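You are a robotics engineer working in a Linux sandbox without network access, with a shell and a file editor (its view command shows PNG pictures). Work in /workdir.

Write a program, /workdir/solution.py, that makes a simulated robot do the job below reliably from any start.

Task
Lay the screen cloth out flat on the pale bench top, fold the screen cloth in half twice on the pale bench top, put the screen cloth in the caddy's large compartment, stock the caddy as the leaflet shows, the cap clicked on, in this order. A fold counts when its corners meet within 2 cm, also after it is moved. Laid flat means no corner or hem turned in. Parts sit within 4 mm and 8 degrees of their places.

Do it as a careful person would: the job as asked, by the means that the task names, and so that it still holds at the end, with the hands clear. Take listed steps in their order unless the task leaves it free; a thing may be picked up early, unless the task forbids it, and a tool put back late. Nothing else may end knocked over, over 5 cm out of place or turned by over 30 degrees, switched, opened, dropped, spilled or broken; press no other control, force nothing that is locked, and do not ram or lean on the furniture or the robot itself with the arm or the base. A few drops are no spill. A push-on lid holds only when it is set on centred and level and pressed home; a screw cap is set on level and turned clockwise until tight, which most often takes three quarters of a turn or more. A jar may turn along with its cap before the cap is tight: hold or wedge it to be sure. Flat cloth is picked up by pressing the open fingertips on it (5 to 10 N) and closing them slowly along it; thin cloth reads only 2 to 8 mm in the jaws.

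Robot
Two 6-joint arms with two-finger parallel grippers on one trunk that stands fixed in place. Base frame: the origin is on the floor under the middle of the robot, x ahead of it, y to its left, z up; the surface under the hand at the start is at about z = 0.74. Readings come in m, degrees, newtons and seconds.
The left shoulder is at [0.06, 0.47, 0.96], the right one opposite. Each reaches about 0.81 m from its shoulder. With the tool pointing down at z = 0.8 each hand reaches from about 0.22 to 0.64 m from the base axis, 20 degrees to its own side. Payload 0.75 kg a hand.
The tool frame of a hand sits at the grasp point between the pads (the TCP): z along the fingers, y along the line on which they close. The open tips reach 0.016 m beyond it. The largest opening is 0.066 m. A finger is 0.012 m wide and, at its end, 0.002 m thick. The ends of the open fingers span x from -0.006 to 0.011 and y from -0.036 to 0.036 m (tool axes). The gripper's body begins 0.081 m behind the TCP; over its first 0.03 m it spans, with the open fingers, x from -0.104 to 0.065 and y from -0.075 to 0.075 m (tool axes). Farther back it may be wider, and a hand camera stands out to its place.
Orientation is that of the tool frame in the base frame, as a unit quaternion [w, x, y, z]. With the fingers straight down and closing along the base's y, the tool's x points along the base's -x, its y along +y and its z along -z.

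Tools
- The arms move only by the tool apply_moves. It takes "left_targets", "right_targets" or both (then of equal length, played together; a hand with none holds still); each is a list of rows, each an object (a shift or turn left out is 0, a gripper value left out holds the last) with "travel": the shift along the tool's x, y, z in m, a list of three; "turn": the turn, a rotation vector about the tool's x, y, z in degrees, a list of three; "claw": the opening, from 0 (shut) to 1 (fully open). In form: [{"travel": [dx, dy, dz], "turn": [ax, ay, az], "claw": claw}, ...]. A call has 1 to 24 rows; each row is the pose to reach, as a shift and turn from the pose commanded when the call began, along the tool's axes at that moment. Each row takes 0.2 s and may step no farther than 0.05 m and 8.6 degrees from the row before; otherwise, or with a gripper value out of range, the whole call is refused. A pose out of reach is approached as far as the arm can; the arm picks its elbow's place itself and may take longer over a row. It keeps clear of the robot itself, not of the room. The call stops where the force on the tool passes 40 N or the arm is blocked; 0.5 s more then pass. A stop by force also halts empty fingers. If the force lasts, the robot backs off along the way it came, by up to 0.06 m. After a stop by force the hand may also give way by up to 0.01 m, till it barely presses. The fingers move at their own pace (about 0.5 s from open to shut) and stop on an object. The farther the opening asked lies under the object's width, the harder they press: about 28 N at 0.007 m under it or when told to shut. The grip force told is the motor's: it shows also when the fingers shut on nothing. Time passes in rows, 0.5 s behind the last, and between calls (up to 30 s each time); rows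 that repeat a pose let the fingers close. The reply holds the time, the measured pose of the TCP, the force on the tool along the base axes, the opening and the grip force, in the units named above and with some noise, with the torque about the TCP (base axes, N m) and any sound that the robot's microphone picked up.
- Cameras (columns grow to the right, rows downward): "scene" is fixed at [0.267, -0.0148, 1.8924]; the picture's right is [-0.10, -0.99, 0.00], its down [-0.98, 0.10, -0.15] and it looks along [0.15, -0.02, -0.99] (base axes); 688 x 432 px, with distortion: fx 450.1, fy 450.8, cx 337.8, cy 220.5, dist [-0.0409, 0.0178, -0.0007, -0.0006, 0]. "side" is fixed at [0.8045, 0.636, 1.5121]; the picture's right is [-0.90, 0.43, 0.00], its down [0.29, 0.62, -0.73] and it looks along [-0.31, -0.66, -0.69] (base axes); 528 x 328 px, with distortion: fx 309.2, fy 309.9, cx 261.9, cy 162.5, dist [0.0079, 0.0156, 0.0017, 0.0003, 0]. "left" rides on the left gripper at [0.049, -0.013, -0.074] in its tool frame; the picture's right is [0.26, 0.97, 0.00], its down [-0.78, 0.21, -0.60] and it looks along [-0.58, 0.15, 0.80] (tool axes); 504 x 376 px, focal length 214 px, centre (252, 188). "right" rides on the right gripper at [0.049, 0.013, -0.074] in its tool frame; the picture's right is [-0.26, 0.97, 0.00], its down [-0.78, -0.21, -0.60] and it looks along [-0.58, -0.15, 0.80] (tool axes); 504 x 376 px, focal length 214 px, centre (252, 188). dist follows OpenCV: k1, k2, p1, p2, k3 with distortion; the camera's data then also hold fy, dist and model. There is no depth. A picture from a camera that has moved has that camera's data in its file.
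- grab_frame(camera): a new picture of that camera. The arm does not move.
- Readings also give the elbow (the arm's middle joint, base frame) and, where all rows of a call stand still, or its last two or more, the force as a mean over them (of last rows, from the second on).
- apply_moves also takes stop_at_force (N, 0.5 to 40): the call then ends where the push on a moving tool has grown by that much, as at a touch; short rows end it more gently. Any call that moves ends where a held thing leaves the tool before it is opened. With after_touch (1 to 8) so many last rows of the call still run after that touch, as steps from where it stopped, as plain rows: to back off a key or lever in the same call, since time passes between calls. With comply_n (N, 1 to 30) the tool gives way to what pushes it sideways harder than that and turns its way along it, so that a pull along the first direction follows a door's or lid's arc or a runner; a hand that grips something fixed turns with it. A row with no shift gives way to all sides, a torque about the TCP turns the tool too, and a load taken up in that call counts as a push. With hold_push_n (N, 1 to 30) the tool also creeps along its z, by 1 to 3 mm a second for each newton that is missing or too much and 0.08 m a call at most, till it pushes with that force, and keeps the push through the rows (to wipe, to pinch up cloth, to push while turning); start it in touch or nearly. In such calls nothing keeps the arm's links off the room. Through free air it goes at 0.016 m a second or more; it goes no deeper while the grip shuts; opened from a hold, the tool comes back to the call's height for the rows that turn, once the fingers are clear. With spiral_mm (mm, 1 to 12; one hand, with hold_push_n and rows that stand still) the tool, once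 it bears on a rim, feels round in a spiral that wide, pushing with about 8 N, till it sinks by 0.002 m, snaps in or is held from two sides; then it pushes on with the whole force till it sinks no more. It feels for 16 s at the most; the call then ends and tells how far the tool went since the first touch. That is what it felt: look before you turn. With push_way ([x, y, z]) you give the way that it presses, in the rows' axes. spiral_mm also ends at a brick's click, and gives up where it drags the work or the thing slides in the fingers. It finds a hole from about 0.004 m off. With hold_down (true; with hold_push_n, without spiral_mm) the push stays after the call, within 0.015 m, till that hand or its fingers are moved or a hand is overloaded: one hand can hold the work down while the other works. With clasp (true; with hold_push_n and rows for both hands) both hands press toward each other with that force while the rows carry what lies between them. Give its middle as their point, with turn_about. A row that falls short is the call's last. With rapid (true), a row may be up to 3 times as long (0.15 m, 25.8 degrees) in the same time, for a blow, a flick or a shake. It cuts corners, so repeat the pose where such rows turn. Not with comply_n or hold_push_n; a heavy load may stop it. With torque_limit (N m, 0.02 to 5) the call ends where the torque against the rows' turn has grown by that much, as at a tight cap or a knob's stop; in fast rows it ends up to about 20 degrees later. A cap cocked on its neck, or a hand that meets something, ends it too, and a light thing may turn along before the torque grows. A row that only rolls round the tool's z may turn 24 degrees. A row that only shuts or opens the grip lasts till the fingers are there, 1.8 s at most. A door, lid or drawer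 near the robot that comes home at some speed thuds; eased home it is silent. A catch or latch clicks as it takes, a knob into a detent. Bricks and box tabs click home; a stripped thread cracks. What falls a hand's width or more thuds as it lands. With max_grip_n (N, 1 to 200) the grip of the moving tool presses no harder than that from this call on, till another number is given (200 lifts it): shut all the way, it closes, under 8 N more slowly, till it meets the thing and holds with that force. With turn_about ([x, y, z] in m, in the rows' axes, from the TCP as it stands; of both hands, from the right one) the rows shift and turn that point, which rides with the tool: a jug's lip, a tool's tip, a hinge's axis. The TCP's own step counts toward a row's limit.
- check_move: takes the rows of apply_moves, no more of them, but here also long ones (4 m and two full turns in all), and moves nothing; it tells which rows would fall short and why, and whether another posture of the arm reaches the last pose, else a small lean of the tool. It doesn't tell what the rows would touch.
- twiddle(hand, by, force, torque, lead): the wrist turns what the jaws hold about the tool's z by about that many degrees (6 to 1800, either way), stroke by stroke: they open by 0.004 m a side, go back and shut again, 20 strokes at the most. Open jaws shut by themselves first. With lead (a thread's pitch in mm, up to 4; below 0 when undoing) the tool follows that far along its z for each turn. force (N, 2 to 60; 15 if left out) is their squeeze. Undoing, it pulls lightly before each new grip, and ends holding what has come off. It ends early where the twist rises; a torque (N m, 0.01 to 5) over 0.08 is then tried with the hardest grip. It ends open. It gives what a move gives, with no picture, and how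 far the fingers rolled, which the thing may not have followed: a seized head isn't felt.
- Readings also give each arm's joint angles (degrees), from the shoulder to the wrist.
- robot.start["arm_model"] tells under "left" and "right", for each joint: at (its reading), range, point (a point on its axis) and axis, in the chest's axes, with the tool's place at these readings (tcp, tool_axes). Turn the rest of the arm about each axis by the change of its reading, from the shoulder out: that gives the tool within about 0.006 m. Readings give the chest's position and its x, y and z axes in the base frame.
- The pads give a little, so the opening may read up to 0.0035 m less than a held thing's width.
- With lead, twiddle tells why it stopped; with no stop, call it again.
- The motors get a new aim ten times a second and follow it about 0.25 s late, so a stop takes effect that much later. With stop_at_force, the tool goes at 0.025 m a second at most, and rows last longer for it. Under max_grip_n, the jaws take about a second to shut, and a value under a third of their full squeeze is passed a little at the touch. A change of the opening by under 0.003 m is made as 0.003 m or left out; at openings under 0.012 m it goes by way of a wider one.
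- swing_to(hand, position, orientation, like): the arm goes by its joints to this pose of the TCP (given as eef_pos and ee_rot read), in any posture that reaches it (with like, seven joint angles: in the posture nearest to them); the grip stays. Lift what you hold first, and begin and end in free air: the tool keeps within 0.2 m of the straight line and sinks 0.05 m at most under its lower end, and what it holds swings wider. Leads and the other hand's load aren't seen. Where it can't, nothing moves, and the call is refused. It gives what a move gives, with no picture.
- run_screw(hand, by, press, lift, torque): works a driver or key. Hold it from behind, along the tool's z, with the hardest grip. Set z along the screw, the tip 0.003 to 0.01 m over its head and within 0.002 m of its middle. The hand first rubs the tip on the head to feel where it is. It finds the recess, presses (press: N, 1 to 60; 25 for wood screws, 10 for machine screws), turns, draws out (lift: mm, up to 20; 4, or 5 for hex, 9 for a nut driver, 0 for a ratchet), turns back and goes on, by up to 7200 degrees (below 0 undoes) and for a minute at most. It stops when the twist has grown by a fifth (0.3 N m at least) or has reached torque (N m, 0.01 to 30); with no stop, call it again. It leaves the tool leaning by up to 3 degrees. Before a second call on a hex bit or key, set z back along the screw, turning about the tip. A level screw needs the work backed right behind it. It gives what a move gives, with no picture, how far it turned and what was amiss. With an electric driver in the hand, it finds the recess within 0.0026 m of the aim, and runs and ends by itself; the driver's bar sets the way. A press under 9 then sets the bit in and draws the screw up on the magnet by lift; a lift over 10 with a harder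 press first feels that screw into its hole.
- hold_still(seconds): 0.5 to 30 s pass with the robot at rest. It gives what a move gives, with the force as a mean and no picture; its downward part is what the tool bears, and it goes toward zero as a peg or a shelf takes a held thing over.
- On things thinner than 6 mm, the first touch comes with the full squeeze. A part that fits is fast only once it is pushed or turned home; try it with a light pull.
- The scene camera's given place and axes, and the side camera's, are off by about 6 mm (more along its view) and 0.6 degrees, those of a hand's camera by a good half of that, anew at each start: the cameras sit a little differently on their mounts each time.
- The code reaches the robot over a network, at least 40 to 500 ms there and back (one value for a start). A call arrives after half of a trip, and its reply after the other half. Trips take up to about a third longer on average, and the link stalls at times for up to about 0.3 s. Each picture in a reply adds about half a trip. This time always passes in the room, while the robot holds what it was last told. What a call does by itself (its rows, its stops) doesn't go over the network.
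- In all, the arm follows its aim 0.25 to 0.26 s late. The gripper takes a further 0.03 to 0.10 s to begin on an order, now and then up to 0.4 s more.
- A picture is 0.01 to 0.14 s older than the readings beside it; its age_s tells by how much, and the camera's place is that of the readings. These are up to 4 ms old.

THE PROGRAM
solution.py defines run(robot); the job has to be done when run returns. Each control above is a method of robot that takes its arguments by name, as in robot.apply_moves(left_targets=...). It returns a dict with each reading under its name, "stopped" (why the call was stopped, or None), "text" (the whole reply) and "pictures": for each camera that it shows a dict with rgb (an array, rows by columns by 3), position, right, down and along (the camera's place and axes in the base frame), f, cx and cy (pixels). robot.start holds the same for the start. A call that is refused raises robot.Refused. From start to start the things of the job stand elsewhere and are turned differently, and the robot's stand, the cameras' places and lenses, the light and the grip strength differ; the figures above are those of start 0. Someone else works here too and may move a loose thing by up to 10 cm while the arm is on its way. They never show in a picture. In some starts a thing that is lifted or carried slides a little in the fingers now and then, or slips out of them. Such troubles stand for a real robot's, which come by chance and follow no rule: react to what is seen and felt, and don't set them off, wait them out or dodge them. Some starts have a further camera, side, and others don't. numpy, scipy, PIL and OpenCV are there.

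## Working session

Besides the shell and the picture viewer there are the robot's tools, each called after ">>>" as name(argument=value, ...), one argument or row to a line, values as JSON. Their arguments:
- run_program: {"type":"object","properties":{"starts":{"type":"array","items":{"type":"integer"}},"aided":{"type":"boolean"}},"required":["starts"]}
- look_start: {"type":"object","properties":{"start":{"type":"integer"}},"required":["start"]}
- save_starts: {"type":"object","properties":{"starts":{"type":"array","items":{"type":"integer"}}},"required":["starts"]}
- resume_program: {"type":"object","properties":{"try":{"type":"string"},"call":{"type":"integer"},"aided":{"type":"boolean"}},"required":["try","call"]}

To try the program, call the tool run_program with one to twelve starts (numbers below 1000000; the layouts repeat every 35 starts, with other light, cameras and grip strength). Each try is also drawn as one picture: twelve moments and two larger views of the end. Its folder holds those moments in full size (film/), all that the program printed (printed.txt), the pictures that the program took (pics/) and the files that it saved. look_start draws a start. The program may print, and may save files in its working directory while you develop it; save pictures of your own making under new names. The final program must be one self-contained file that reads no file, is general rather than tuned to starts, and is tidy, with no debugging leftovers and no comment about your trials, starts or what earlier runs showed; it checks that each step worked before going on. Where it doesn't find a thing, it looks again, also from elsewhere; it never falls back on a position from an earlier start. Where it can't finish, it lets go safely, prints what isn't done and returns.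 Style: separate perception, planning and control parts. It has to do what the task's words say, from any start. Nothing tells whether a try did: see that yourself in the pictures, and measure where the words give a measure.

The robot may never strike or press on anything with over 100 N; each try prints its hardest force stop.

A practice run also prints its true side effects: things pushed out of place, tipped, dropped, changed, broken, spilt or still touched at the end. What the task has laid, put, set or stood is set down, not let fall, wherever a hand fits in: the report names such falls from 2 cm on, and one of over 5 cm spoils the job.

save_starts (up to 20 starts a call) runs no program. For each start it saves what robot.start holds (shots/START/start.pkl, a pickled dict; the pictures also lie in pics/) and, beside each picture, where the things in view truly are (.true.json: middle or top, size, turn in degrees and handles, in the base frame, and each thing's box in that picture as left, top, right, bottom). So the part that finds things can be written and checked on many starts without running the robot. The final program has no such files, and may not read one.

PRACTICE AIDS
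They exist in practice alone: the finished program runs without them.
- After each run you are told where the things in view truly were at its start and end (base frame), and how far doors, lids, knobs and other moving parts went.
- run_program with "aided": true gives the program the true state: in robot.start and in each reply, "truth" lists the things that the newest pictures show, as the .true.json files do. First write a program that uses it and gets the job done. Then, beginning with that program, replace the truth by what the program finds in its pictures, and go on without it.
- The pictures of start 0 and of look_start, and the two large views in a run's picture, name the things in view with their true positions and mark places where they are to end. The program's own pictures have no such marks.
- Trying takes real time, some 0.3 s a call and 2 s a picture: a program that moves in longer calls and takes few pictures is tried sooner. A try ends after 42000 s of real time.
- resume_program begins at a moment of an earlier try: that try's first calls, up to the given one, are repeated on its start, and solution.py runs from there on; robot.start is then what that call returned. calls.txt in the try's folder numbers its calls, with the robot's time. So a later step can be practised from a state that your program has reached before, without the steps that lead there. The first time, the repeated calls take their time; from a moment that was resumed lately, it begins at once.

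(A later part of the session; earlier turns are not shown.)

```bash
cd /workdir; cat src/00_head.py src/10_geometry.py src/20_percept_base.py
```

```text
"""Spread and fold the screen cloth, put it in the caddy, and stock the caddy.

The file has five parts: geometry, perception, planning, control and the job.
Lengths are in metres, angles in degrees unless a name or a comment says otherwise.
"""
import copy
import itertools
from dataclasses import dataclass, field, replace
from functools import partial

import cv2
import numpy as np
from scipy.ndimage import map_coordinates
from scipy.optimize import brentq, least_squares, minimize
from scipy.spatial.distance import cdist
from scipy.spatial.transform import Rotation

BENCH_Z = 0.74
SIDES = ("left", "right")
UP = np.array([0.0, 0.0, 1.0])


class Trouble(Exception):
    """A step could not be done."""


class Mishap(Trouble):
    """Something went wrong that a fresh look and another try may mend."""


# ======================================================================================
# Geometry: rotations, the arms' kinematics and the cameras
# ======================================================================================

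SHOULDER = {"left": np.array([0.06, 0.47, 0.96]), "right": np.array([0.06, -0.47, 0.96])}
MIRROR = {"left": -1.0, "right": 1.0}
UPPER_ARM, FOREARM, HAND = np.array([0.06, 0.0, 0.3]), 0.3, 0.1997
FINGERS_DOWN = np.diag([-1.0, 1.0, -1.0])
FINGERS_AHEAD = np.array([[0.0, 0.0, 1.0], [0.0, 1.0, 0.0], [-1.0, 0.0, 0.0]])
FULL_OPENING = 0.066
TIP = np.array([0.0035, 0.0, 0.0155])          # midway between the fingertips, in tool axes
CAMERA_PLACE = {"left": np.array([0.04858, -0.01287, -0.07434]),
                "right": np.array([0.04885, 0.01200, -0.07430])}
CAMERA_AXES = {"left": np.array([[0.2567, -0.7758, -0.5765], [0.9665, 0.2061, 0.1530], [0.0002, -0.5964, 0.8027]]),
               "right": np.array([[-0.2552, -0.7760, -0.5768], [0.9669, -0.2050, -0.1520], [-0.0003, -0.5965, 0.8026]])}


def rot_x(angle):
    c, s = np.cos(np.radians(angle)), np.sin(np.radians(angle))
    return np.array([[1, 0, 0], [0, c, -s], [0, s, c]])


def rot_y(angle):
    c, s = np.cos(np.radians(angle)), np.sin(np.radians(angle))
    return np.array([[c, 0, s], [0, 1, 0], [-s, 0, c]])


def rot_z(angle):
    c, s = np.cos(np.radians(angle)), np.sin(np.radians(angle))
    return np.array([[c, -s, 0], [s, c, 0], [0, 0, 1]])


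def turn_matrix(vector):
    """The rotation for a rotation vector in radians."""
    return Rotation.from_rotvec(vector).as_matrix()


def turn_vector(matrix):
    """The rotation vector, in radians, of a rotation."""
    return Rotation.from_matrix(matrix).as_rotvec()


def unit(vector):
    vector = np.asarray(vector, float)
    return vector / (np.linalg.norm(vector, axis=-1, keepdims=True) + 1e-12)


def length(vector):
    return np.linalg.norm(vector, axis=-1)


def heading(vector):
    return float(np.degrees(np.arctan2(vector[1], vector[0])))


def direction(angle):
    return np.array([np.cos(np.radians(angle)), np.sin(np.radians(angle))])


def wrap(angle, period=360.0):
    return (angle + period / 2) % period - period / 2


def at_height(points, z):
    places = np.asarray(points, float)[..., :2]
    return np.concatenate([places, np.full_like(places[..., :1], z)], -1)


def hand_axes(yaw, lean=0.0):
    """Tool axes with the fingers down, leaning towards the heading yaw, and closing across it."""
    return rot_z(yaw) @ rot_y(-lean) @ FINGERS_DOWN


@dataclass
class Pose:
    place: np.ndarray
    axes: np.ndarray

    def point(self, local):
        return self.place + np.asarray(local) @ self.axes.T

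    def local(self, point):
        return (np.asarray(point) - self.place) @ self.axes

    def shifted(self, shift):
        return Pose(self.place + shift, self.axes)

    @property
    def tip(self):
        return self.point(TIP)

    @staticmethod
    def with_tip(tip, axes):
        return Pose(np.asarray(tip) - axes @ TIP, axes)


@dataclass
class Solid:
    """An upright prism on the bench: a rectangle, widened all round by a radius."""
    middle: np.ndarray
    top: float
    radius: float = 0.0
    half: tuple = (0.0, 0.0)
    yaw: float = 0.0

    def beside(self, points):
        """The distance of points from the prism as seen from above."""
        off = abs((np.asarray(points)[..., :2] - self.middle[:2]) @ rot_z(self.yaw)[:2, :2]) - self.half
        return length(np.maximum(off, 0)) + np.minimum(off.max(-1), 0) - self.radius

    def distance(self, points):
        off = np.stack([self.beside(points), points[..., 2] - self.top], -1)
        return length(np.maximum(off, 0)) + np.minimum(off.max(-1), 0)

    def place(self, local):
        return self.middle[:2] + np.asarray(local) @ rot_z(self.yaw)[:2, :2].T

    def hollow(self, floor, wall=0.003):
        """An open box of this size: its floor and its four walls."""
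        x, y = np.array(self.half) - wall / 2
        walls = [((x, 0), (0, y)), ((-x, 0), (0, y)), ((0, y), (x, 0)), ((0, -y), (x, 0))]
        return [replace(self, top=floor)] + [Solid(self.place(at), self.top, wall / 2, half, self.yaw) for at, half in walls]

    def border(self, margin, count=40):
        """Points all round the rectangle, widened by a margin."""
        ways = np.array([direction(angle) for angle in np.linspace(0, 360, count, endpoint=False)])
        return self.place(ways / abs(ways).max(1, keepdims=True) * np.add(self.half, margin))

    def corners(self):
        return np.array([at_height(self.place(np.multiply(signs, self.half)), z)
                         for signs in itertools.product((-1, 1), repeat=2) for z in (BENCH_Z, self.top)])


def forward(side, joints):
    mirror = MIRROR[side]
    axes = rot_z(mirror * joints[0]) @ rot_y(joints[1])
    place = SHOULDER[side] + axes @ UPPER_ARM
    axes = axes @ rot_y(joints[2] - 90)
    place = place + FOREARM * axes[:, 0]
    axes = axes @ rot_x(mirror * joints[3]) @ rot_y(joints[4]) @ rot_x(mirror * joints[5])
    return Pose(place + HAND * axes[:, 0], axes @ FINGERS_AHEAD)


def inverse(side, pose):
    """Joint angles with the elbow up. Out of reach, the arm is stretched towards the pose."""
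    wrist = pose.place - HAND * pose.axes[:, 2] - SHOULDER[side]
    upper = length(UPPER_ARM)
    span = np.clip(length(wrist), 0.05, upper + FOREARM - 1e-6)
    kink = np.degrees(np.arctan2(UPPER_ARM[0], UPPER_ARM[2]))
    rise = np.degrees(np.arctan2(wrist[2], length(wrist[:2])))
    at_shoulder = np.degrees(np.arccos((upper ** 2 + span ** 2 - FOREARM ** 2) / (2 * upper * span)))
    at_elbow = np.degrees(np.arccos((upper ** 2 + FOREARM ** 2 - span ** 2) / (2 * upper * FOREARM)))
    azimuth, shoulder, elbow = heading(wrist), 90 - kink - rise - at_shoulder, 180 - at_elbow + kink
    m = (rot_z(azimuth) @ rot_y(shoulder + elbow - 90)).T @ pose.axes @ FINGERS_AHEAD.T
    roll, pitch, twist = np.degrees([np.arctan2(m[1, 0], -m[2, 0]), np.arccos(np.clip(m[0, 0], -1, 1)),
                                     np.arctan2(m[0, 1], m[0, 2])])
    mirror = MIRROR[side]
    return np.array([mirror * azimuth, shoulder, elbow, mirror * roll, pitch, mirror * twist])


@dataclass
class ArmErrors:
    """How an arm and its camera truly differ from what the motors read."""
    side: str
    values: np.ndarray = field(default_factory=lambda: np.zeros(18))
    SPREAD = np.r_[2.0, 1.0, 1.0, 4.0, 1.5, 3.0, [0.004] * 3, [0.004] * 3, [0.006] * 3, [0.5] * 3]

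    def joint_errors(self, joints):
        offsets, flex = self.values[:6].copy(), self.values[15:18]
        offsets[[1, 2, 4]] += flex * gravity_levers(joints) / [0.4, 0.3, 0.2]
        return offsets

    def true_pose(self, joints):
        return forward(self.side, joints + self.joint_errors(joints)).shifted(self.values[6:9])

    def motor_angles(self, pose):
        joints = inverse(self.side, pose.shifted(-self.values[6:9]))
        return joints - self.joint_errors(joints)

    def camera_on_hand(self):
        return Pose(CAMERA_PLACE[self.side] + self.values[9:12],
                    turn_matrix(self.values[12:15]) @ CAMERA_AXES[self.side])

    def camera_pose(self, joints):
        hand, mount = self.true_pose(joints), self.camera_on_hand()
        return Pose(hand.point(mount.place), hand.axes @ mount.axes)


def gravity_levers(joints):
    """The levers on which the arm's weight acts at the shoulder, the elbow and the wrist."""
    upper = (rot_y(joints[1]) @ UPPER_ARM)[0]
    fore = FOREARM * np.cos(np.radians(joints[1] + joints[2] - 90))
    hand = HAND * np.cos(np.radians(joints[1] + joints[2] + joints[4] - 90))
    return np.array([upper + 0.65 * fore + 0.25 * hand, fore + 0.4 * hand, hand])


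class View:
    """A picture with its camera's lens and pose."""

    def __init__(self, picture):
        self.rgb = np.asarray(picture["rgb"])
        u, _, vt = np.linalg.svd(np.array([picture["right"], picture["down"], picture["along"]], float).T)
        self.pose = Pose(np.array(picture["position"], float), u @ vt)
        self.focal = np.array([picture["f"], picture.get("fy", picture["f"])], float)
        self.centre = np.array([picture["cx"], picture["cy"]], float) - 0.5
        self.distortion = np.array(picture.get("dist", np.zeros(5)), float)
        self.hidden = np.zeros(self.rgb.shape[:2], bool)
        self.joints = None
        self.cache = {}

    def without(self, mask):
        """The same picture with more of its pixels hidden."""
        view = copy.copy(self)
        view.hidden = self.hidden | mask
        view.cache = {key: self.cache[key] for key in ("tints", "distances") if key in self.cache}
        return view

    def unmasked(self):
        view = self.without(False)
        view.hidden = np.zeros_like(self.hidden)
        return view

    def distort(self, xy):
        if not self.distortion.any():
            return xy
        k1, k2, p1, p2, k3 = self.distortion
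        x, y = xy[..., 0], xy[..., 1]
        r2 = x * x + y * y
        k = 1 + r2 * (k1 + r2 * (k2 + r2 * k3))
        return np.stack([x * k + 2 * p1 * x * y + p2 * (r2 + 2 * x * x),
                         y * k + p1 * (r2 + 2 * y * y) + 2 * p2 * x * y], -1)

    def project(self, points, pose=None):
        """Pixels of points; what lies behind the camera lands far outside the picture."""
        local = (pose or self.pose).local(points)
        xy = local[..., :2] / np.maximum(local[..., 2:], 1e-3)
        pixels = self.distort(np.clip(xy, -1.8, 1.8)) * self.focal + self.centre
        return np.where(local[..., 2:] > 0.01, pixels, -1e3)

    def rays(self, pixels):
        seen = (np.asarray(pixels, float) - self.centre) / self.focal
        xy = seen
        for _ in range(6):
            xy = xy + seen - self.distort(xy)
        return np.concatenate([xy, np.ones_like(xy[..., :1])], -1) @ self.pose.axes.T

    def on_plane(self, pixels, z=BENCH_Z):
        rays = self.rays(pixels)
        return self.pose.place + rays * (z - self.pose.place[2]) / rays[..., 2:]

    def inside(self, pixels, margin=0):
        size = np.array(self.rgb.shape[1::-1])
        return ((pixels >= margin) & (pixels <= size - 1 - margin)).all(-1)


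class Grid:
    """A map of part of the bench seen from above: rows run along -x, columns along -y."""

    def __init__(self, low, high, cell):
        self.high, self.cell = np.array(high[:2], float), cell
        self.shape = tuple(np.round((self.high - low[:2]) / cell).astype(int) + 1)
        self.xy = self.place(np.stack(np.indices(self.shape), -1))

    def place(self, index):
        return self.high - np.asarray(index) * self.cell

    def index(self, place):
        return (self.high - np.asarray(place)[..., :2]) / self.cell

    def pixels(self, view, z=BENCH_Z, pose=None):
        points = at_height(self.xy, z)
        return view.project(points, pose).astype(np.float32)

    def read(self, layer, places):
        return sample(layer, self.index(places)[..., ::-1])


def sample(image, pixels):
    """Interpolated values of a one-channel image at (column, row) positions; 0 outside."""
    pixels = np.asarray(pixels, float)
    flat = pixels.reshape(-1, 2)
    values = map_coordinates(image.astype(np.float32, copy=False), [flat[:, 1], flat[:, 0]], order=1)
    return values.reshape(pixels.shape[:-1])


def remap(image, pixels):
    return cv2.remap(image.astype(np.float32, copy=False), pixels, None, cv2.INTER_LINEAR)


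# ======================================================================================
# Perception: colours and edges
# ======================================================================================

def blur(image, sigma):
    return cv2.GaussianBlur(image.astype(np.float32, copy=False), (0, 0), sigma)


def disc(radius):
    size = 2 * max(int(round(radius)), 0) + 1
    return cv2.getStructuringElement(cv2.MORPH_ELLIPSE, (size, size))


def grow(mask, radius):
    return cv2.dilate(mask.astype(np.uint8), disc(radius)) > 0


def shrink(mask, radius):
    return cv2.erode(mask.astype(np.uint8), disc(radius)) > 0


def blobs(mask, smallest=1):
    """The connected parts of a mask, largest first."""
    count, labels, stats, _ = cv2.connectedComponentsWithStats(mask.astype(np.uint8))
    order = sorted(range(1, count), key=lambda i: -stats[i, cv2.CC_STAT_AREA])
    return [labels == i for i in order if stats[i, cv2.CC_STAT_AREA] >= smallest]


def log_colours(rgb, sigma):
    """log(red / green), log(green / blue) and log(green) of each pixel."""
    logs = np.log(blur(rgb, sigma) + 4)
    return np.dstack([logs[..., 0] - logs[..., 1], logs[..., 1] - logs[..., 2], logs[..., 1]])


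def wood_colour(view):
    """The log colour of the bench top: the commonest pale, warm colour where the bench has to be."""
    places = view.on_plane(np.dstack(np.indices(view.rgb.shape[:2])[::-1])[::2, ::2])
    values = log_colours(view.rgb, 1.0)[::2, ::2][(abs(places[..., :2] - [0.54, -0.12]) < [0.24, 0.54]).all(-1)]
    values = values[(values[:, 2] > np.log(90)) & (abs(values[:, 0] - 0.2) < 0.19) & (abs(values[:, 1] - 0.4) < 0.3)]
    if len(values) < 300:
        return np.array([0.18, 0.36, 5.05])
    counts, reds, blues = np.histogram2d(values[:, 0], values[:, 1], bins=[38, 30], range=[[0.01, 0.39], [0.1, 0.7]])
    i, j = np.unravel_index(blur(counts, 1.5).argmax(), counts.shape)
    near = (abs(values[:, 0] - reds[i] - 0.005) < 0.04) & (abs(values[:, 1] - blues[j] - 0.01) < 0.08)
    return np.median(values[near], axis=0)


def tints(view):
    """Log colours relative to the bench top, which takes out the light's and the camera's cast."""
    if "tints" not in view.cache:
        view.cache["tints"] = log_colours(view.rgb, 0.8) - wood_colour(view)
    return view.cache["tints"]


def wood_mask(view):
    tint = tints(view)
    mask = ((tint[..., 0] / 0.085) ** 2 + (tint[..., 1] / 0.17) ** 2 < 1) & (tint[..., 2] > -0.5)
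    return grow(shrink(grow(mask, 1), 2), 1)


def find_edges(image, pixels, normals, reach):
    """Where the image rises most along each normal, within reach pixels, and by how much a pixel."""
    steps = np.arange(-reach - 0.5, reach + 0.6, 0.5)
    slope = np.gradient(sample(image, pixels[:, None] + steps[:, None] * normals[:, None]), 0.5, axis=1)
    best = slope[:, 1:-1].argmax(1) + 1
    before, peak, after = (slope[np.arange(len(pixels)), best + k] for k in (-1, 0, 1))
    offset = steps[best] + 0.25 * np.clip((before - after) / (before - 2 * peak + after - 1e-9), -2, 2)
    return pixels + offset[:, None] * normals, np.where((peak >= before) & (peak >= after), peak, 0.0)


def normals_of(pixels, ahead):
    """Unit normals on the right-hand side of the steps from pixels to ahead, as the picture shows them."""
    along = unit(ahead - pixels)
    return np.stack([-along[..., 1], along[..., 0]], -1)
```

```bash
cd /workdir; cat src/50_control.py src/51_cloth_skills.py
```

```text
# ======================================================================================
# Control: soft arms that follow true poses
# ======================================================================================

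ROW_TIME, ROWS_PER_CALL = 0.2, 24
ROW_SHIFT, ROW_TURN = 0.048, 8.2


def quaternion(axes):
    x, y, z, w = Rotation.from_matrix(axes).as_quat()
    return [float(w), float(x), float(y), float(z)]


def eased(count):
    """Shares of a way after each of count rows, with a soft start and stop."""
    t = np.arange(1, count + 1) / count
    return t - 0.6 * np.sin(2 * np.pi * t) / (2 * np.pi)


def rows_needed(start, goal, speed):
    turn = np.degrees(length(turn_vector(start.axes.T @ goal.axes)))
    return int(np.ceil(1.6 * max(length(goal.place - start.place) / (speed * ROW_TIME), turn / 7.0, 0.6)))


def straight(start, goal, speed=0.15, count=None):
    """Poses that take the fingertips along a straight line."""
    turn = turn_vector(start.axes.T @ goal.axes)
    return [Pose.with_tip(start.tip + t * (goal.tip - start.tip), start.axes @ turn_matrix(t * turn))
            for t in eased(count or rows_needed(start, goal, speed))]


def around(side, start, goal, speed=0.2):
    """Poses that take the hand round its shoulder, never twisting the wrist past its stop."""
    def coordinates(pose):
        reach = pose.place - SHOULDER[side]
        axes = rot_z(-heading(reach)) @ pose.axes
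        axis = np.cross(-UP, axes[:, 2])
        lean = unit(axis) * np.arctan2(length(axis), -axes[2, 2])
        twist = heading((turn_matrix(-lean) @ axes @ FINGERS_DOWN)[:, 0])
        return np.r_[heading(reach), length(reach[:2]), reach[2], twist, lean]

    def pose_at(c):
        return Pose(SHOULDER[side] + at_height(c[1] * direction(c[0]), c[2]),
                    rot_z(c[0]) @ turn_matrix(c[4:]) @ rot_z(c[3]) @ FINGERS_DOWN)

    first, change = coordinates(start), coordinates(goal) - coordinates(start)
    fine = [pose_at(first + t * change) for t in np.linspace(0, 1, 9)]
    count = int(np.ceil(sum(rows_needed(a, b, speed) - 0.5 for a, b in zip(fine, fine[1:]))))
    return [pose_at(first + t * change) for t in eased(count)]


class Arm:
    """One arm: its errors, where it was told to be, and where the motors say it is."""

    def __init__(self, side):
        self.side, self.errors = side, ArmErrors(side)
        self.joints = self.command = self.aim = None
        self.way, self.trim = np.ones(6), np.zeros(6)
        self.width = self.opening = FULL_OPENING
        self.force, self.in_step, self.misses = np.zeros(3), False, 0

    def update(self, reply):
        w, x, y, z = reply[self.side + "_ee_rot"]
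        read = Pose(np.array(reply[self.side + "_eef_pos"]), Rotation.from_quat([x, y, z, w]).as_matrix())
        self.joints, self.width = inverse(self.side, read), reply[self.side + "_gripper_width"]
        self.force = np.array(reply.get(self.side + "_mean force", reply[self.side + "_contact_force"]))

    @property
    def pose(self):
        return self.errors.true_pose(self.joints)

    @property
    def goal(self):
        return self.errors.true_pose(self.aim)

    @property
    def held_up(self):
        """By how much something keeps the fingertips above their goal."""
        return self.pose.tip[2] - self.goal.tip[2]

    def lag(self):
        """By how much each joint stays off its command, from weight and from friction."""
        shoulder, elbow, wrist = gravity_levers(self.aim)
        sag = np.array([0, 3.0 * shoulder, 1.6 * elbow, 0, 1.2 * wrist, 0])
        friction = np.array([0.13, 0.17 + 1.7 * shoulder, 0.45, 0.08, 0.2, 0.18])
        return sag - friction * self.way + self.trim

    def command_for(self, pose):
        """Take aim at a true pose and give the pose to command for it."""
        aim = self.errors.motor_angles(pose)
        self.way = np.clip(self.way + (aim - self.aim) / 0.08, -1, 1)
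        self.aim = aim
        return forward(self.side, aim - self.lag())

    def lost_command(self):
        """After a stop, the commanded pose is the measured one."""
        self.aim, self.way, self.in_step = self.joints.copy(), np.zeros(6), False
        self.command = forward(self.side, self.aim)


class Rig:
    """The robot: moves in true poses, and pictures with true camera poses."""

    def __init__(self, robot):
        self.robot, self.arms = robot, {side: Arm(side) for side in SIDES}
        self.scene_pose, self.reply, self.heard = None, None, ""
        self.take(robot.start)
        for arm in self.arms.values():
            arm.lost_command()

    def take(self, reply):
        self.reply, self.heard = reply, self.heard + str(reply.get("heard") or "")
        for arm in self.arms.values():
            arm.update(reply)
        return reply

    @property
    def errors(self):
        return {side: arm.errors for side, arm in self.arms.items()}

    def swing(self, side, pose):
        """Go to a pose through free air; this also makes the commanded pose known exactly."""
        arm = self.arms[side]
        for short in (0.0, 0.01, 0.03):
            arm.trim, arm.in_step = np.zeros(6), True
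            arm.command = arm.command_for(pose.shifted(short * unit(SHOULDER[side] - pose.place)))
            try:
                if self.take(self.robot.swing_to(hand=side, position=arm.command.place.tolist(),
                                                 orientation=quaternion(arm.command.axes)))["stopped"]:
                    arm.lost_command()
                return
            except self.robot.Refused:
                log('REFUSED swing', side, traceback.format_exc()[-300:])  #D
                arm.lost_command()
        raise Mishap(f"the {side} arm cannot get to its pose")

    def play(self, paths, openings=None, **options):
        """Follow a list of true poses with each hand named; openings gives widths, one or one a row."""
        openings = openings or {}
        count = max([len(path) for path in paths.values()] + [np.size(widths) for widths in openings.values()])
        padded = lambda items: list(items) + [items[-1]] * (count - len(items))
        sides = [side for side in SIDES if side in paths or side in openings]
        commands = {side: [self.arms[side].command_for(pose) for pose in padded(paths[side])] if side in paths
                    else [self.arms[side].command] * count for side in sides}
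        widths = {side: padded(np.atleast_1d(openings[side])) for side in openings}
        steps, last = [], {side: self.arms[side].command for side in sides}
        for i in range(count):
            pieces = max(self.pieces(last[side], commands[side][i]) for side in sides)
            for k in range(1, pieces + 1):
                steps.append({side: (self.between(last[side], commands[side][i], k / pieces),
                                     widths[side][i] if side in widths else None) for side in sides})
            last = {side: commands[side][i] for side in sides}
        size = int(np.ceil(len(steps) / np.ceil(len(steps) / ROWS_PER_CALL)))
        for first in range(0, len(steps), size):
            chunk = steps[first:first + size]
            rows = {side + "_targets": [self.row(self.arms[side], *step[side]) for step in chunk] for side in sides}
            reply = self.take(self.robot.apply_moves(**rows, **options))
            for side in sides:
                self.arms[side].command, width = chunk[-1][side]
                if width is not None:
                    self.arms[side].opening = width
                if reply["stopped"]:
                    self.arms[side].lost_command()
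            if reply["stopped"]:
                break
        return reply

    @staticmethod
    def pieces(start, goal):
        turn = np.degrees(length(turn_vector(start.axes.T @ goal.axes)))
        return int(max(length(goal.place - start.place) / ROW_SHIFT, turn / ROW_TURN)) + 1

    @staticmethod
    def between(start, goal, share):
        return Pose(start.place + share * (goal.place - start.place),
                    start.axes @ turn_matrix(share * turn_vector(start.axes.T @ goal.axes)))

    @staticmethod
    def row(arm, pose, width):
        row = {"travel": arm.command.local(pose.place).tolist(),
               "turn": np.degrees(turn_vector(arm.command.axes.T @ pose.axes)).tolist()}
        if width is not None:
            row["claw"] = float(np.clip(width / FULL_OPENING, 0, 1))
        return row

    def move(self, side, *poses, speed=0.15, opening=None, **options):
        """Go straight through the poses, one after the other."""
        stations = [self.arms[side].goal, *poses]
        path = [pose for a, b in zip(stations, stations[1:]) for pose in straight(a, b, speed)]
        return self.play({side: path}, None if opening is None else {side: opening}, **options)

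    def glide(self, goals, speed=0.15, openings=None, **options):
        """Take each hand named straight to its goal, all in the same time."""
        count = max(rows_needed(self.arms[side].goal, goal, speed) for side, goal in goals.items())
        return self.play({side: straight(self.arms[side].goal, goal, count=count) for side, goal in goals.items()},
                         openings, **options)

    def travel(self, goals, speed=0.25, openings=None):
        """Take each hand named round its shoulder to its goal, clear of the other arm."""
        paths = transit({side: arm.goal for side, arm in self.arms.items()}, goals, speed)
        if paths is None:
            for side in SIDES:
                self.play({side: around(side, self.arms[side].goal, stowed(side), speed)})
            paths = transit({side: arm.goal for side, arm in self.arms.items()}, goals, speed)
        if paths is None:
            raise Mishap("the arms are in each other's way")
        return self.play(paths, openings)

    def resume(self, side):
        """After a stop or a move that fell short, make the commanded pose known again."""
        self.swing(side, self.arms[side].pose.shifted(UP * 0.01))

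    def withdraw(self, side):
        """Draw the hand back along its fingers to a safe height."""
        arm = self.arms[side]
        if arm.pose.tip[2] < SAFE_Z - 0.018:
            self.move(side, drawn_back(arm.goal))
        if not arm.in_step or length(arm.pose.tip - arm.goal.tip) > 0.006:
            self.resume(side)
            if arm.pose.tip[2] < SAFE_Z - 0.018:
                self.move(side, drawn_back(arm.goal))

    def stow(self, *sides):
        for side in sides:
            self.withdraw(side)
        away = [side for side in sides if length(self.arms[side].goal.place - stowed(side).place) > 0.02]
        if away:
            self.travel({side: stowed(side) for side in away}, speed=0.3)

    def fetch(self, side, pose, opening):
        """Bring one empty hand to a pose in free air, with the other out of the way."""
        self.stow(*(other for other in SIDES if other != side))
        self.withdraw(side)
        self.travel({side: pose}, openings={side: opening})
        self.withdraw(side)

    def settle(self, side, tolerance=0.001, tries=3):
        """In free air, trim the command until the hand is at its goal."""
        arm = self.arms[side]
        for _ in range(tries):
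            if length(arm.pose.tip - arm.goal.tip) < tolerance:
                break
            error = arm.aim - arm.joints
            turned = (error * arm.way < 0) & (abs(error) > 0.1)
            arm.trim -= np.where(turned, 0.0, error * (abs(error) > 0.03))
            arm.way = np.where(turned, np.sign(error), arm.way)
            self.play({side: [arm.goal] * 2})

    def ease_down(self, side, pose):
        """Come down to a pose in free air by small steps, trimming the command after each."""
        arm = self.arms[side]
        for height in (0.007, 0.0035, 0.0):
            self.play({side: straight(arm.goal, pose.shifted(UP * height), speed=0.04) + [pose.shifted(UP * height)]})
            arm.trim -= np.clip(0.8 * (arm.aim - arm.joints), -0.4, 0.4)

    def grip(self, openings, rows=3, **options):
        """Take the fingers of each hand named to a width, evenly over some rows."""
        widths = {side: np.linspace(self.arms[side].width, width, rows + 1)[1:] for side, width in openings.items()}
        return self.play({}, widths, **options)

    def look(self, camera, frames=1):
        pictures = [self.robot.grab_frame(camera=camera)["pictures"][camera] for _ in range(frames)]
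        view = View({**pictures[-1], "rgb": np.mean([picture["rgb"] for picture in pictures], axis=0, dtype=np.float32)})
        if camera in SIDES:
            axes = view.pose.axes @ CAMERA_AXES[camera].T
            view.joints = inverse(camera, Pose(view.pose.place - axes @ CAMERA_PLACE[camera], axes))
            arm = self.arms[camera]
            view.pose, view.hidden = arm.errors.camera_pose(view.joints), finger_mask(view, arm.errors.camera_on_hand(), arm.width)
        elif self.scene_pose is not None:
            view.pose = self.scene_pose
        return view


# ======================================================================================
# Control: pinching, stretching and laying the cloth
# ======================================================================================

CLOTH_HELD = 0.0009               # shut fingers read less than this when they are empty
FOUR_LAYERS = 0.0024              # and more than this with the twice folded cloth between them
LET_GO = 0.032                    # at a smaller opening the cloth clings to the fingers


def follow(rig, paths, **options):
    """Follow paths with hands that hold the cloth."""
    stopped = rig.play(paths, **options)["stopped"]
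    if stopped or any(rig.arms[side].width < CLOTH_HELD for side in paths):
        raise Mishap(f"the cloth is not in the fingers, or the hand was stopped: {stopped}")


def close_slowly(rig, grips):
    """Shut the fingers over rows that all but stand still, so that they move at the rows' pace."""
    rows = max(8, round(max(grip.opening for grip in grips.values()) / 0.0055))
    rig.play({side: [rig.arms[side].goal.shifted(UP * 0.0002 * (row % 2)) for row in range(rows + 3)] for side in grips},
             {side: np.linspace(grip.opening, 0, rows + 1)[1:] for side, grip in grips.items()})


def check_hold(rig, sides, least=CLOTH_HELD):
    log('hold', [rig.arms[side].width for side in sides])  #D
    if any(rig.arms[side].width < least for side in sides):
        raise Mishap("the fingers have not caught the cloth")


def bear_down(rig, sides, depth):
    """Press on the bench by aiming about so far below where it holds the fingertips up; less far where the arm is stiffer."""
    give = {side: np.clip((length((rig.arms[side].goal.tip - SHOULDER[side])[:2]) / 0.58) ** 2, 0.55, 1.15) for side in sides}
    for _ in range(3):
        lacks = {side: depth * give[side] - rig.arms[side].held_up for side in sides}
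        if max(lacks.values()) < 0.002:
            return
        if rig.play({side: [rig.arms[side].goal.shifted(-UP * lack * share) for share in (0.4, 0.8, 1, 1)] for side, lack in lacks.items()})["stopped"]:
            break
        log('bear', {s: (mm(a.pose.tip - a.goal.tip), mm(a.pose.tip[2] - BENCH_Z), a.force.round().tolist()) for s, a in rig.arms.items() if s in sides})  #D
    raise Mishap("the fingers do not bear on the bench as they should")


def lift_off(rig, sides, height=0.035, opening=None):
    rig.glide({side: rig.arms[side].goal.shifted(UP * (height + rig.arms[side].held_up)) for side in sides}, 0.1,
              opening and {side: opening for side in sides})


def come_down(rig, grips, heights=(0.012, 0.007, 0.003, 0.001)):
    """Bring the hands over the places of some pinches, and down till they all but touch."""
    rig.travel({side: grip.hovering(rig.arms[side].errors) for side, grip in grips.items()}, openings={side: grip.opening for side, grip in grips.items()})
    stopped = rig.glide({side: grip.above(0.018) for side, grip in grips.items()}, 0.2, max_grip_n=200)["stopped"]
    if stopped or any(length(rig.arms[side].pose.tip - rig.arms[side].goal.tip) > 0.012 for side in grips):
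        raise Mishap("a hand met something on its way to the cloth")
    rig.play({side: [grip.above(height) for height in heights] for side, grip in grips.items()})


def pinch(rig, grips, lift=0.035):
    """Press the open fingertips on the cloth, close them slowly, and lift a little.
    A hand that has missed the cloth before may have touched it with one finger only: it is rolled a little, each way in turn."""
    come_down(rig, {side: replace(grip, roll=(0, 2.5, -2.5)[rig.arms[side].misses % 3]) for side, grip in grips.items()})
    bear_down(rig, grips, 0.009 + 0.004 * any(rig.arms[side].misses for side in grips))
    close_slowly(rig, grips)
    log('pinched', {side: (mm(grip.place), round(grip.yaw), grip.tilt, rig.arms[side].width, mm(rig.arms[side].pose.tip - grip.above(0).tip), round(float(rig.arms[side].force[2])), rig.arms[side].misses) for side, grip in grips.items()})  #D
    arms = [rig.arms[side] for side in grips]
    for arm in arms:
        arm.misses = arm.misses + 1 if arm.width < CLOTH_HELD else 0
    if any(arm.misses for arm in arms):
        lift_off(rig, grips, lift, LET_GO)
        raise Mishap("the fingers have not caught the cloth")
    lift_off(rig, grips, lift)
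    check_hold(rig, grips)


def take_ridge(rig, side, grip):
    """Close the fingers on the ridge that the other hand has drawn."""
    rig.travel({side: beside_ridge(rig.errors[side], grip)}, openings={side: grip.opening})
    rig.move(side, grip.above(0.06))
    film(rig, "ridge", [side, "side"])  #D
    rig.move(side, grip.above(0.01), speed=0.08)
    close_slowly(rig, {side: grip})
    check_hold(rig, SIDES)


def scoop(rig, side, poses):
    """Take the folded cloth by its spine with a slanted hand, going through these poses as the fingers close."""
    rig.travel({side: poses[0].shifted(UP * 0.14)}, openings={side: SCOOP_WIDTHS[0]})
    rig.move(side, poses[0].shifted(UP * 0.017))
    rig.play({side: [poses[0].shifted(UP * height) for height in (0.009, 0.004, 0.001, 0)] + poses + poses[-1:] * 2},
             {side: np.r_[[SCOOP_WIDTHS[0]] * 4, SCOOP_WIDTHS]})
    check_hold(rig, [side], FOUR_LAYERS)


def stretch(rig, key, twists):
    """Draw the hands apart till the cloth between them is taut; give the bar's key then."""
    gap = lambda: length(rig.arms["left"].pose.tip - rig.arms["right"].pose.tip)
    while key[4] < 0.42:
        wider = key + [0, 0, 0, 0, 0.014]
        paths = bar_paths(rig.errors, [key, wider], twists)
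        if paths is None:
            break
        follow(rig, paths)
        key = wider
        if key[4] - gap() > 0.006:
            break
    log('taut', mm(gap()), mm(key[4]), [rig.arms[side].width for side in SIDES])  #D
    return np.r_[key[:4], gap() - 0.002]


def draw_along(rig, presses, shifts):
    """Press on the cloth at two places and shift them: apart, to take out the pleats between, or both the same way."""
    come_down(rig, presses)
    bear_down(rig, presses, 0.007)
    goals = {side: rig.arms[side].goal for side in shifts}
    rig.play({side: straight(goal, goal.shifted(np.r_[shifts[side], 0]), count=12) for side, goal in goals.items()})
    log('swept', {s: (a.width, mm(a.goal.tip[:2]), mm(a.pose.tip - a.goal.tip), a.force.round().tolist()) for s, a in rig.arms.items()})  #D
    lift_off(rig, shifts)


def stroke(rig, side, start, poses, openings):
    come_down(rig, {side: start})
    bear_down(rig, [side], 0.007)
    sunk = rig.arms[side].goal.tip - start.above(0).tip
    rig.play({side: [pose.shifted(sunk) for pose in poses]}, {side: openings})
    film(rig, 'stroke', [side])  #D
    lift_off(rig, [side])


def release(rig, sides):
    """Let go of the cloth and lift the hands clear of it; give the places where they were."""
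    places = np.array([rig.arms[side].pose.tip[:2] for side in sides])
    if any(rig.arms[side].opening < LET_GO for side in sides):
        rig.grip({side: LET_GO for side in sides}, rows=2)
    rig.glide({side: rig.arms[side].goal.shifted(UP * 0.05) for side in sides}, speed=0.12)
    return places


def slip_out(rig, sides):
    """Let go with slanted hands: draw the lower fingers out from under the cloth before lifting them."""
    rig.grip({side: LET_GO for side in sides}, rows=2)
    rig.glide({side: slipped_out(rig.arms[side].goal) for side in sides}, speed=0.12)


def put_down_anyhow(rig, bench):
    """After a mishap, lower whatever of the cloth is still held on to the bench and let go."""
    for side in SIDES:
        if not rig.arms[side].in_step:
            rig.resume(side)
    held = [side for side in SIDES if rig.arms[side].opening < 0.01 and rig.arms[side].width > CLOTH_HELD]
    if len(held) == 1 and rig.arms[held[0]].pose.tip[2] > SAFE_Z:
        arm = rig.arms[held[0]]
        rig.stow(*(side for side in SIDES if side not in held))
        rig.travel({arm.side: over_work_area(arm.errors, bench, arm.pose.tip[2])})
        rig.move(arm.side, over_work_area(arm.errors, bench, BENCH_Z + 0.05))
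    elif held:
        rig.glide({side: rig.arms[side].goal.shifted(UP * min(BENCH_Z + 0.05 - rig.arms[side].goal.tip[2], 0)) for side in held})
    rig.grip({side: 0.05 for side in SIDES}, rows=2)
```

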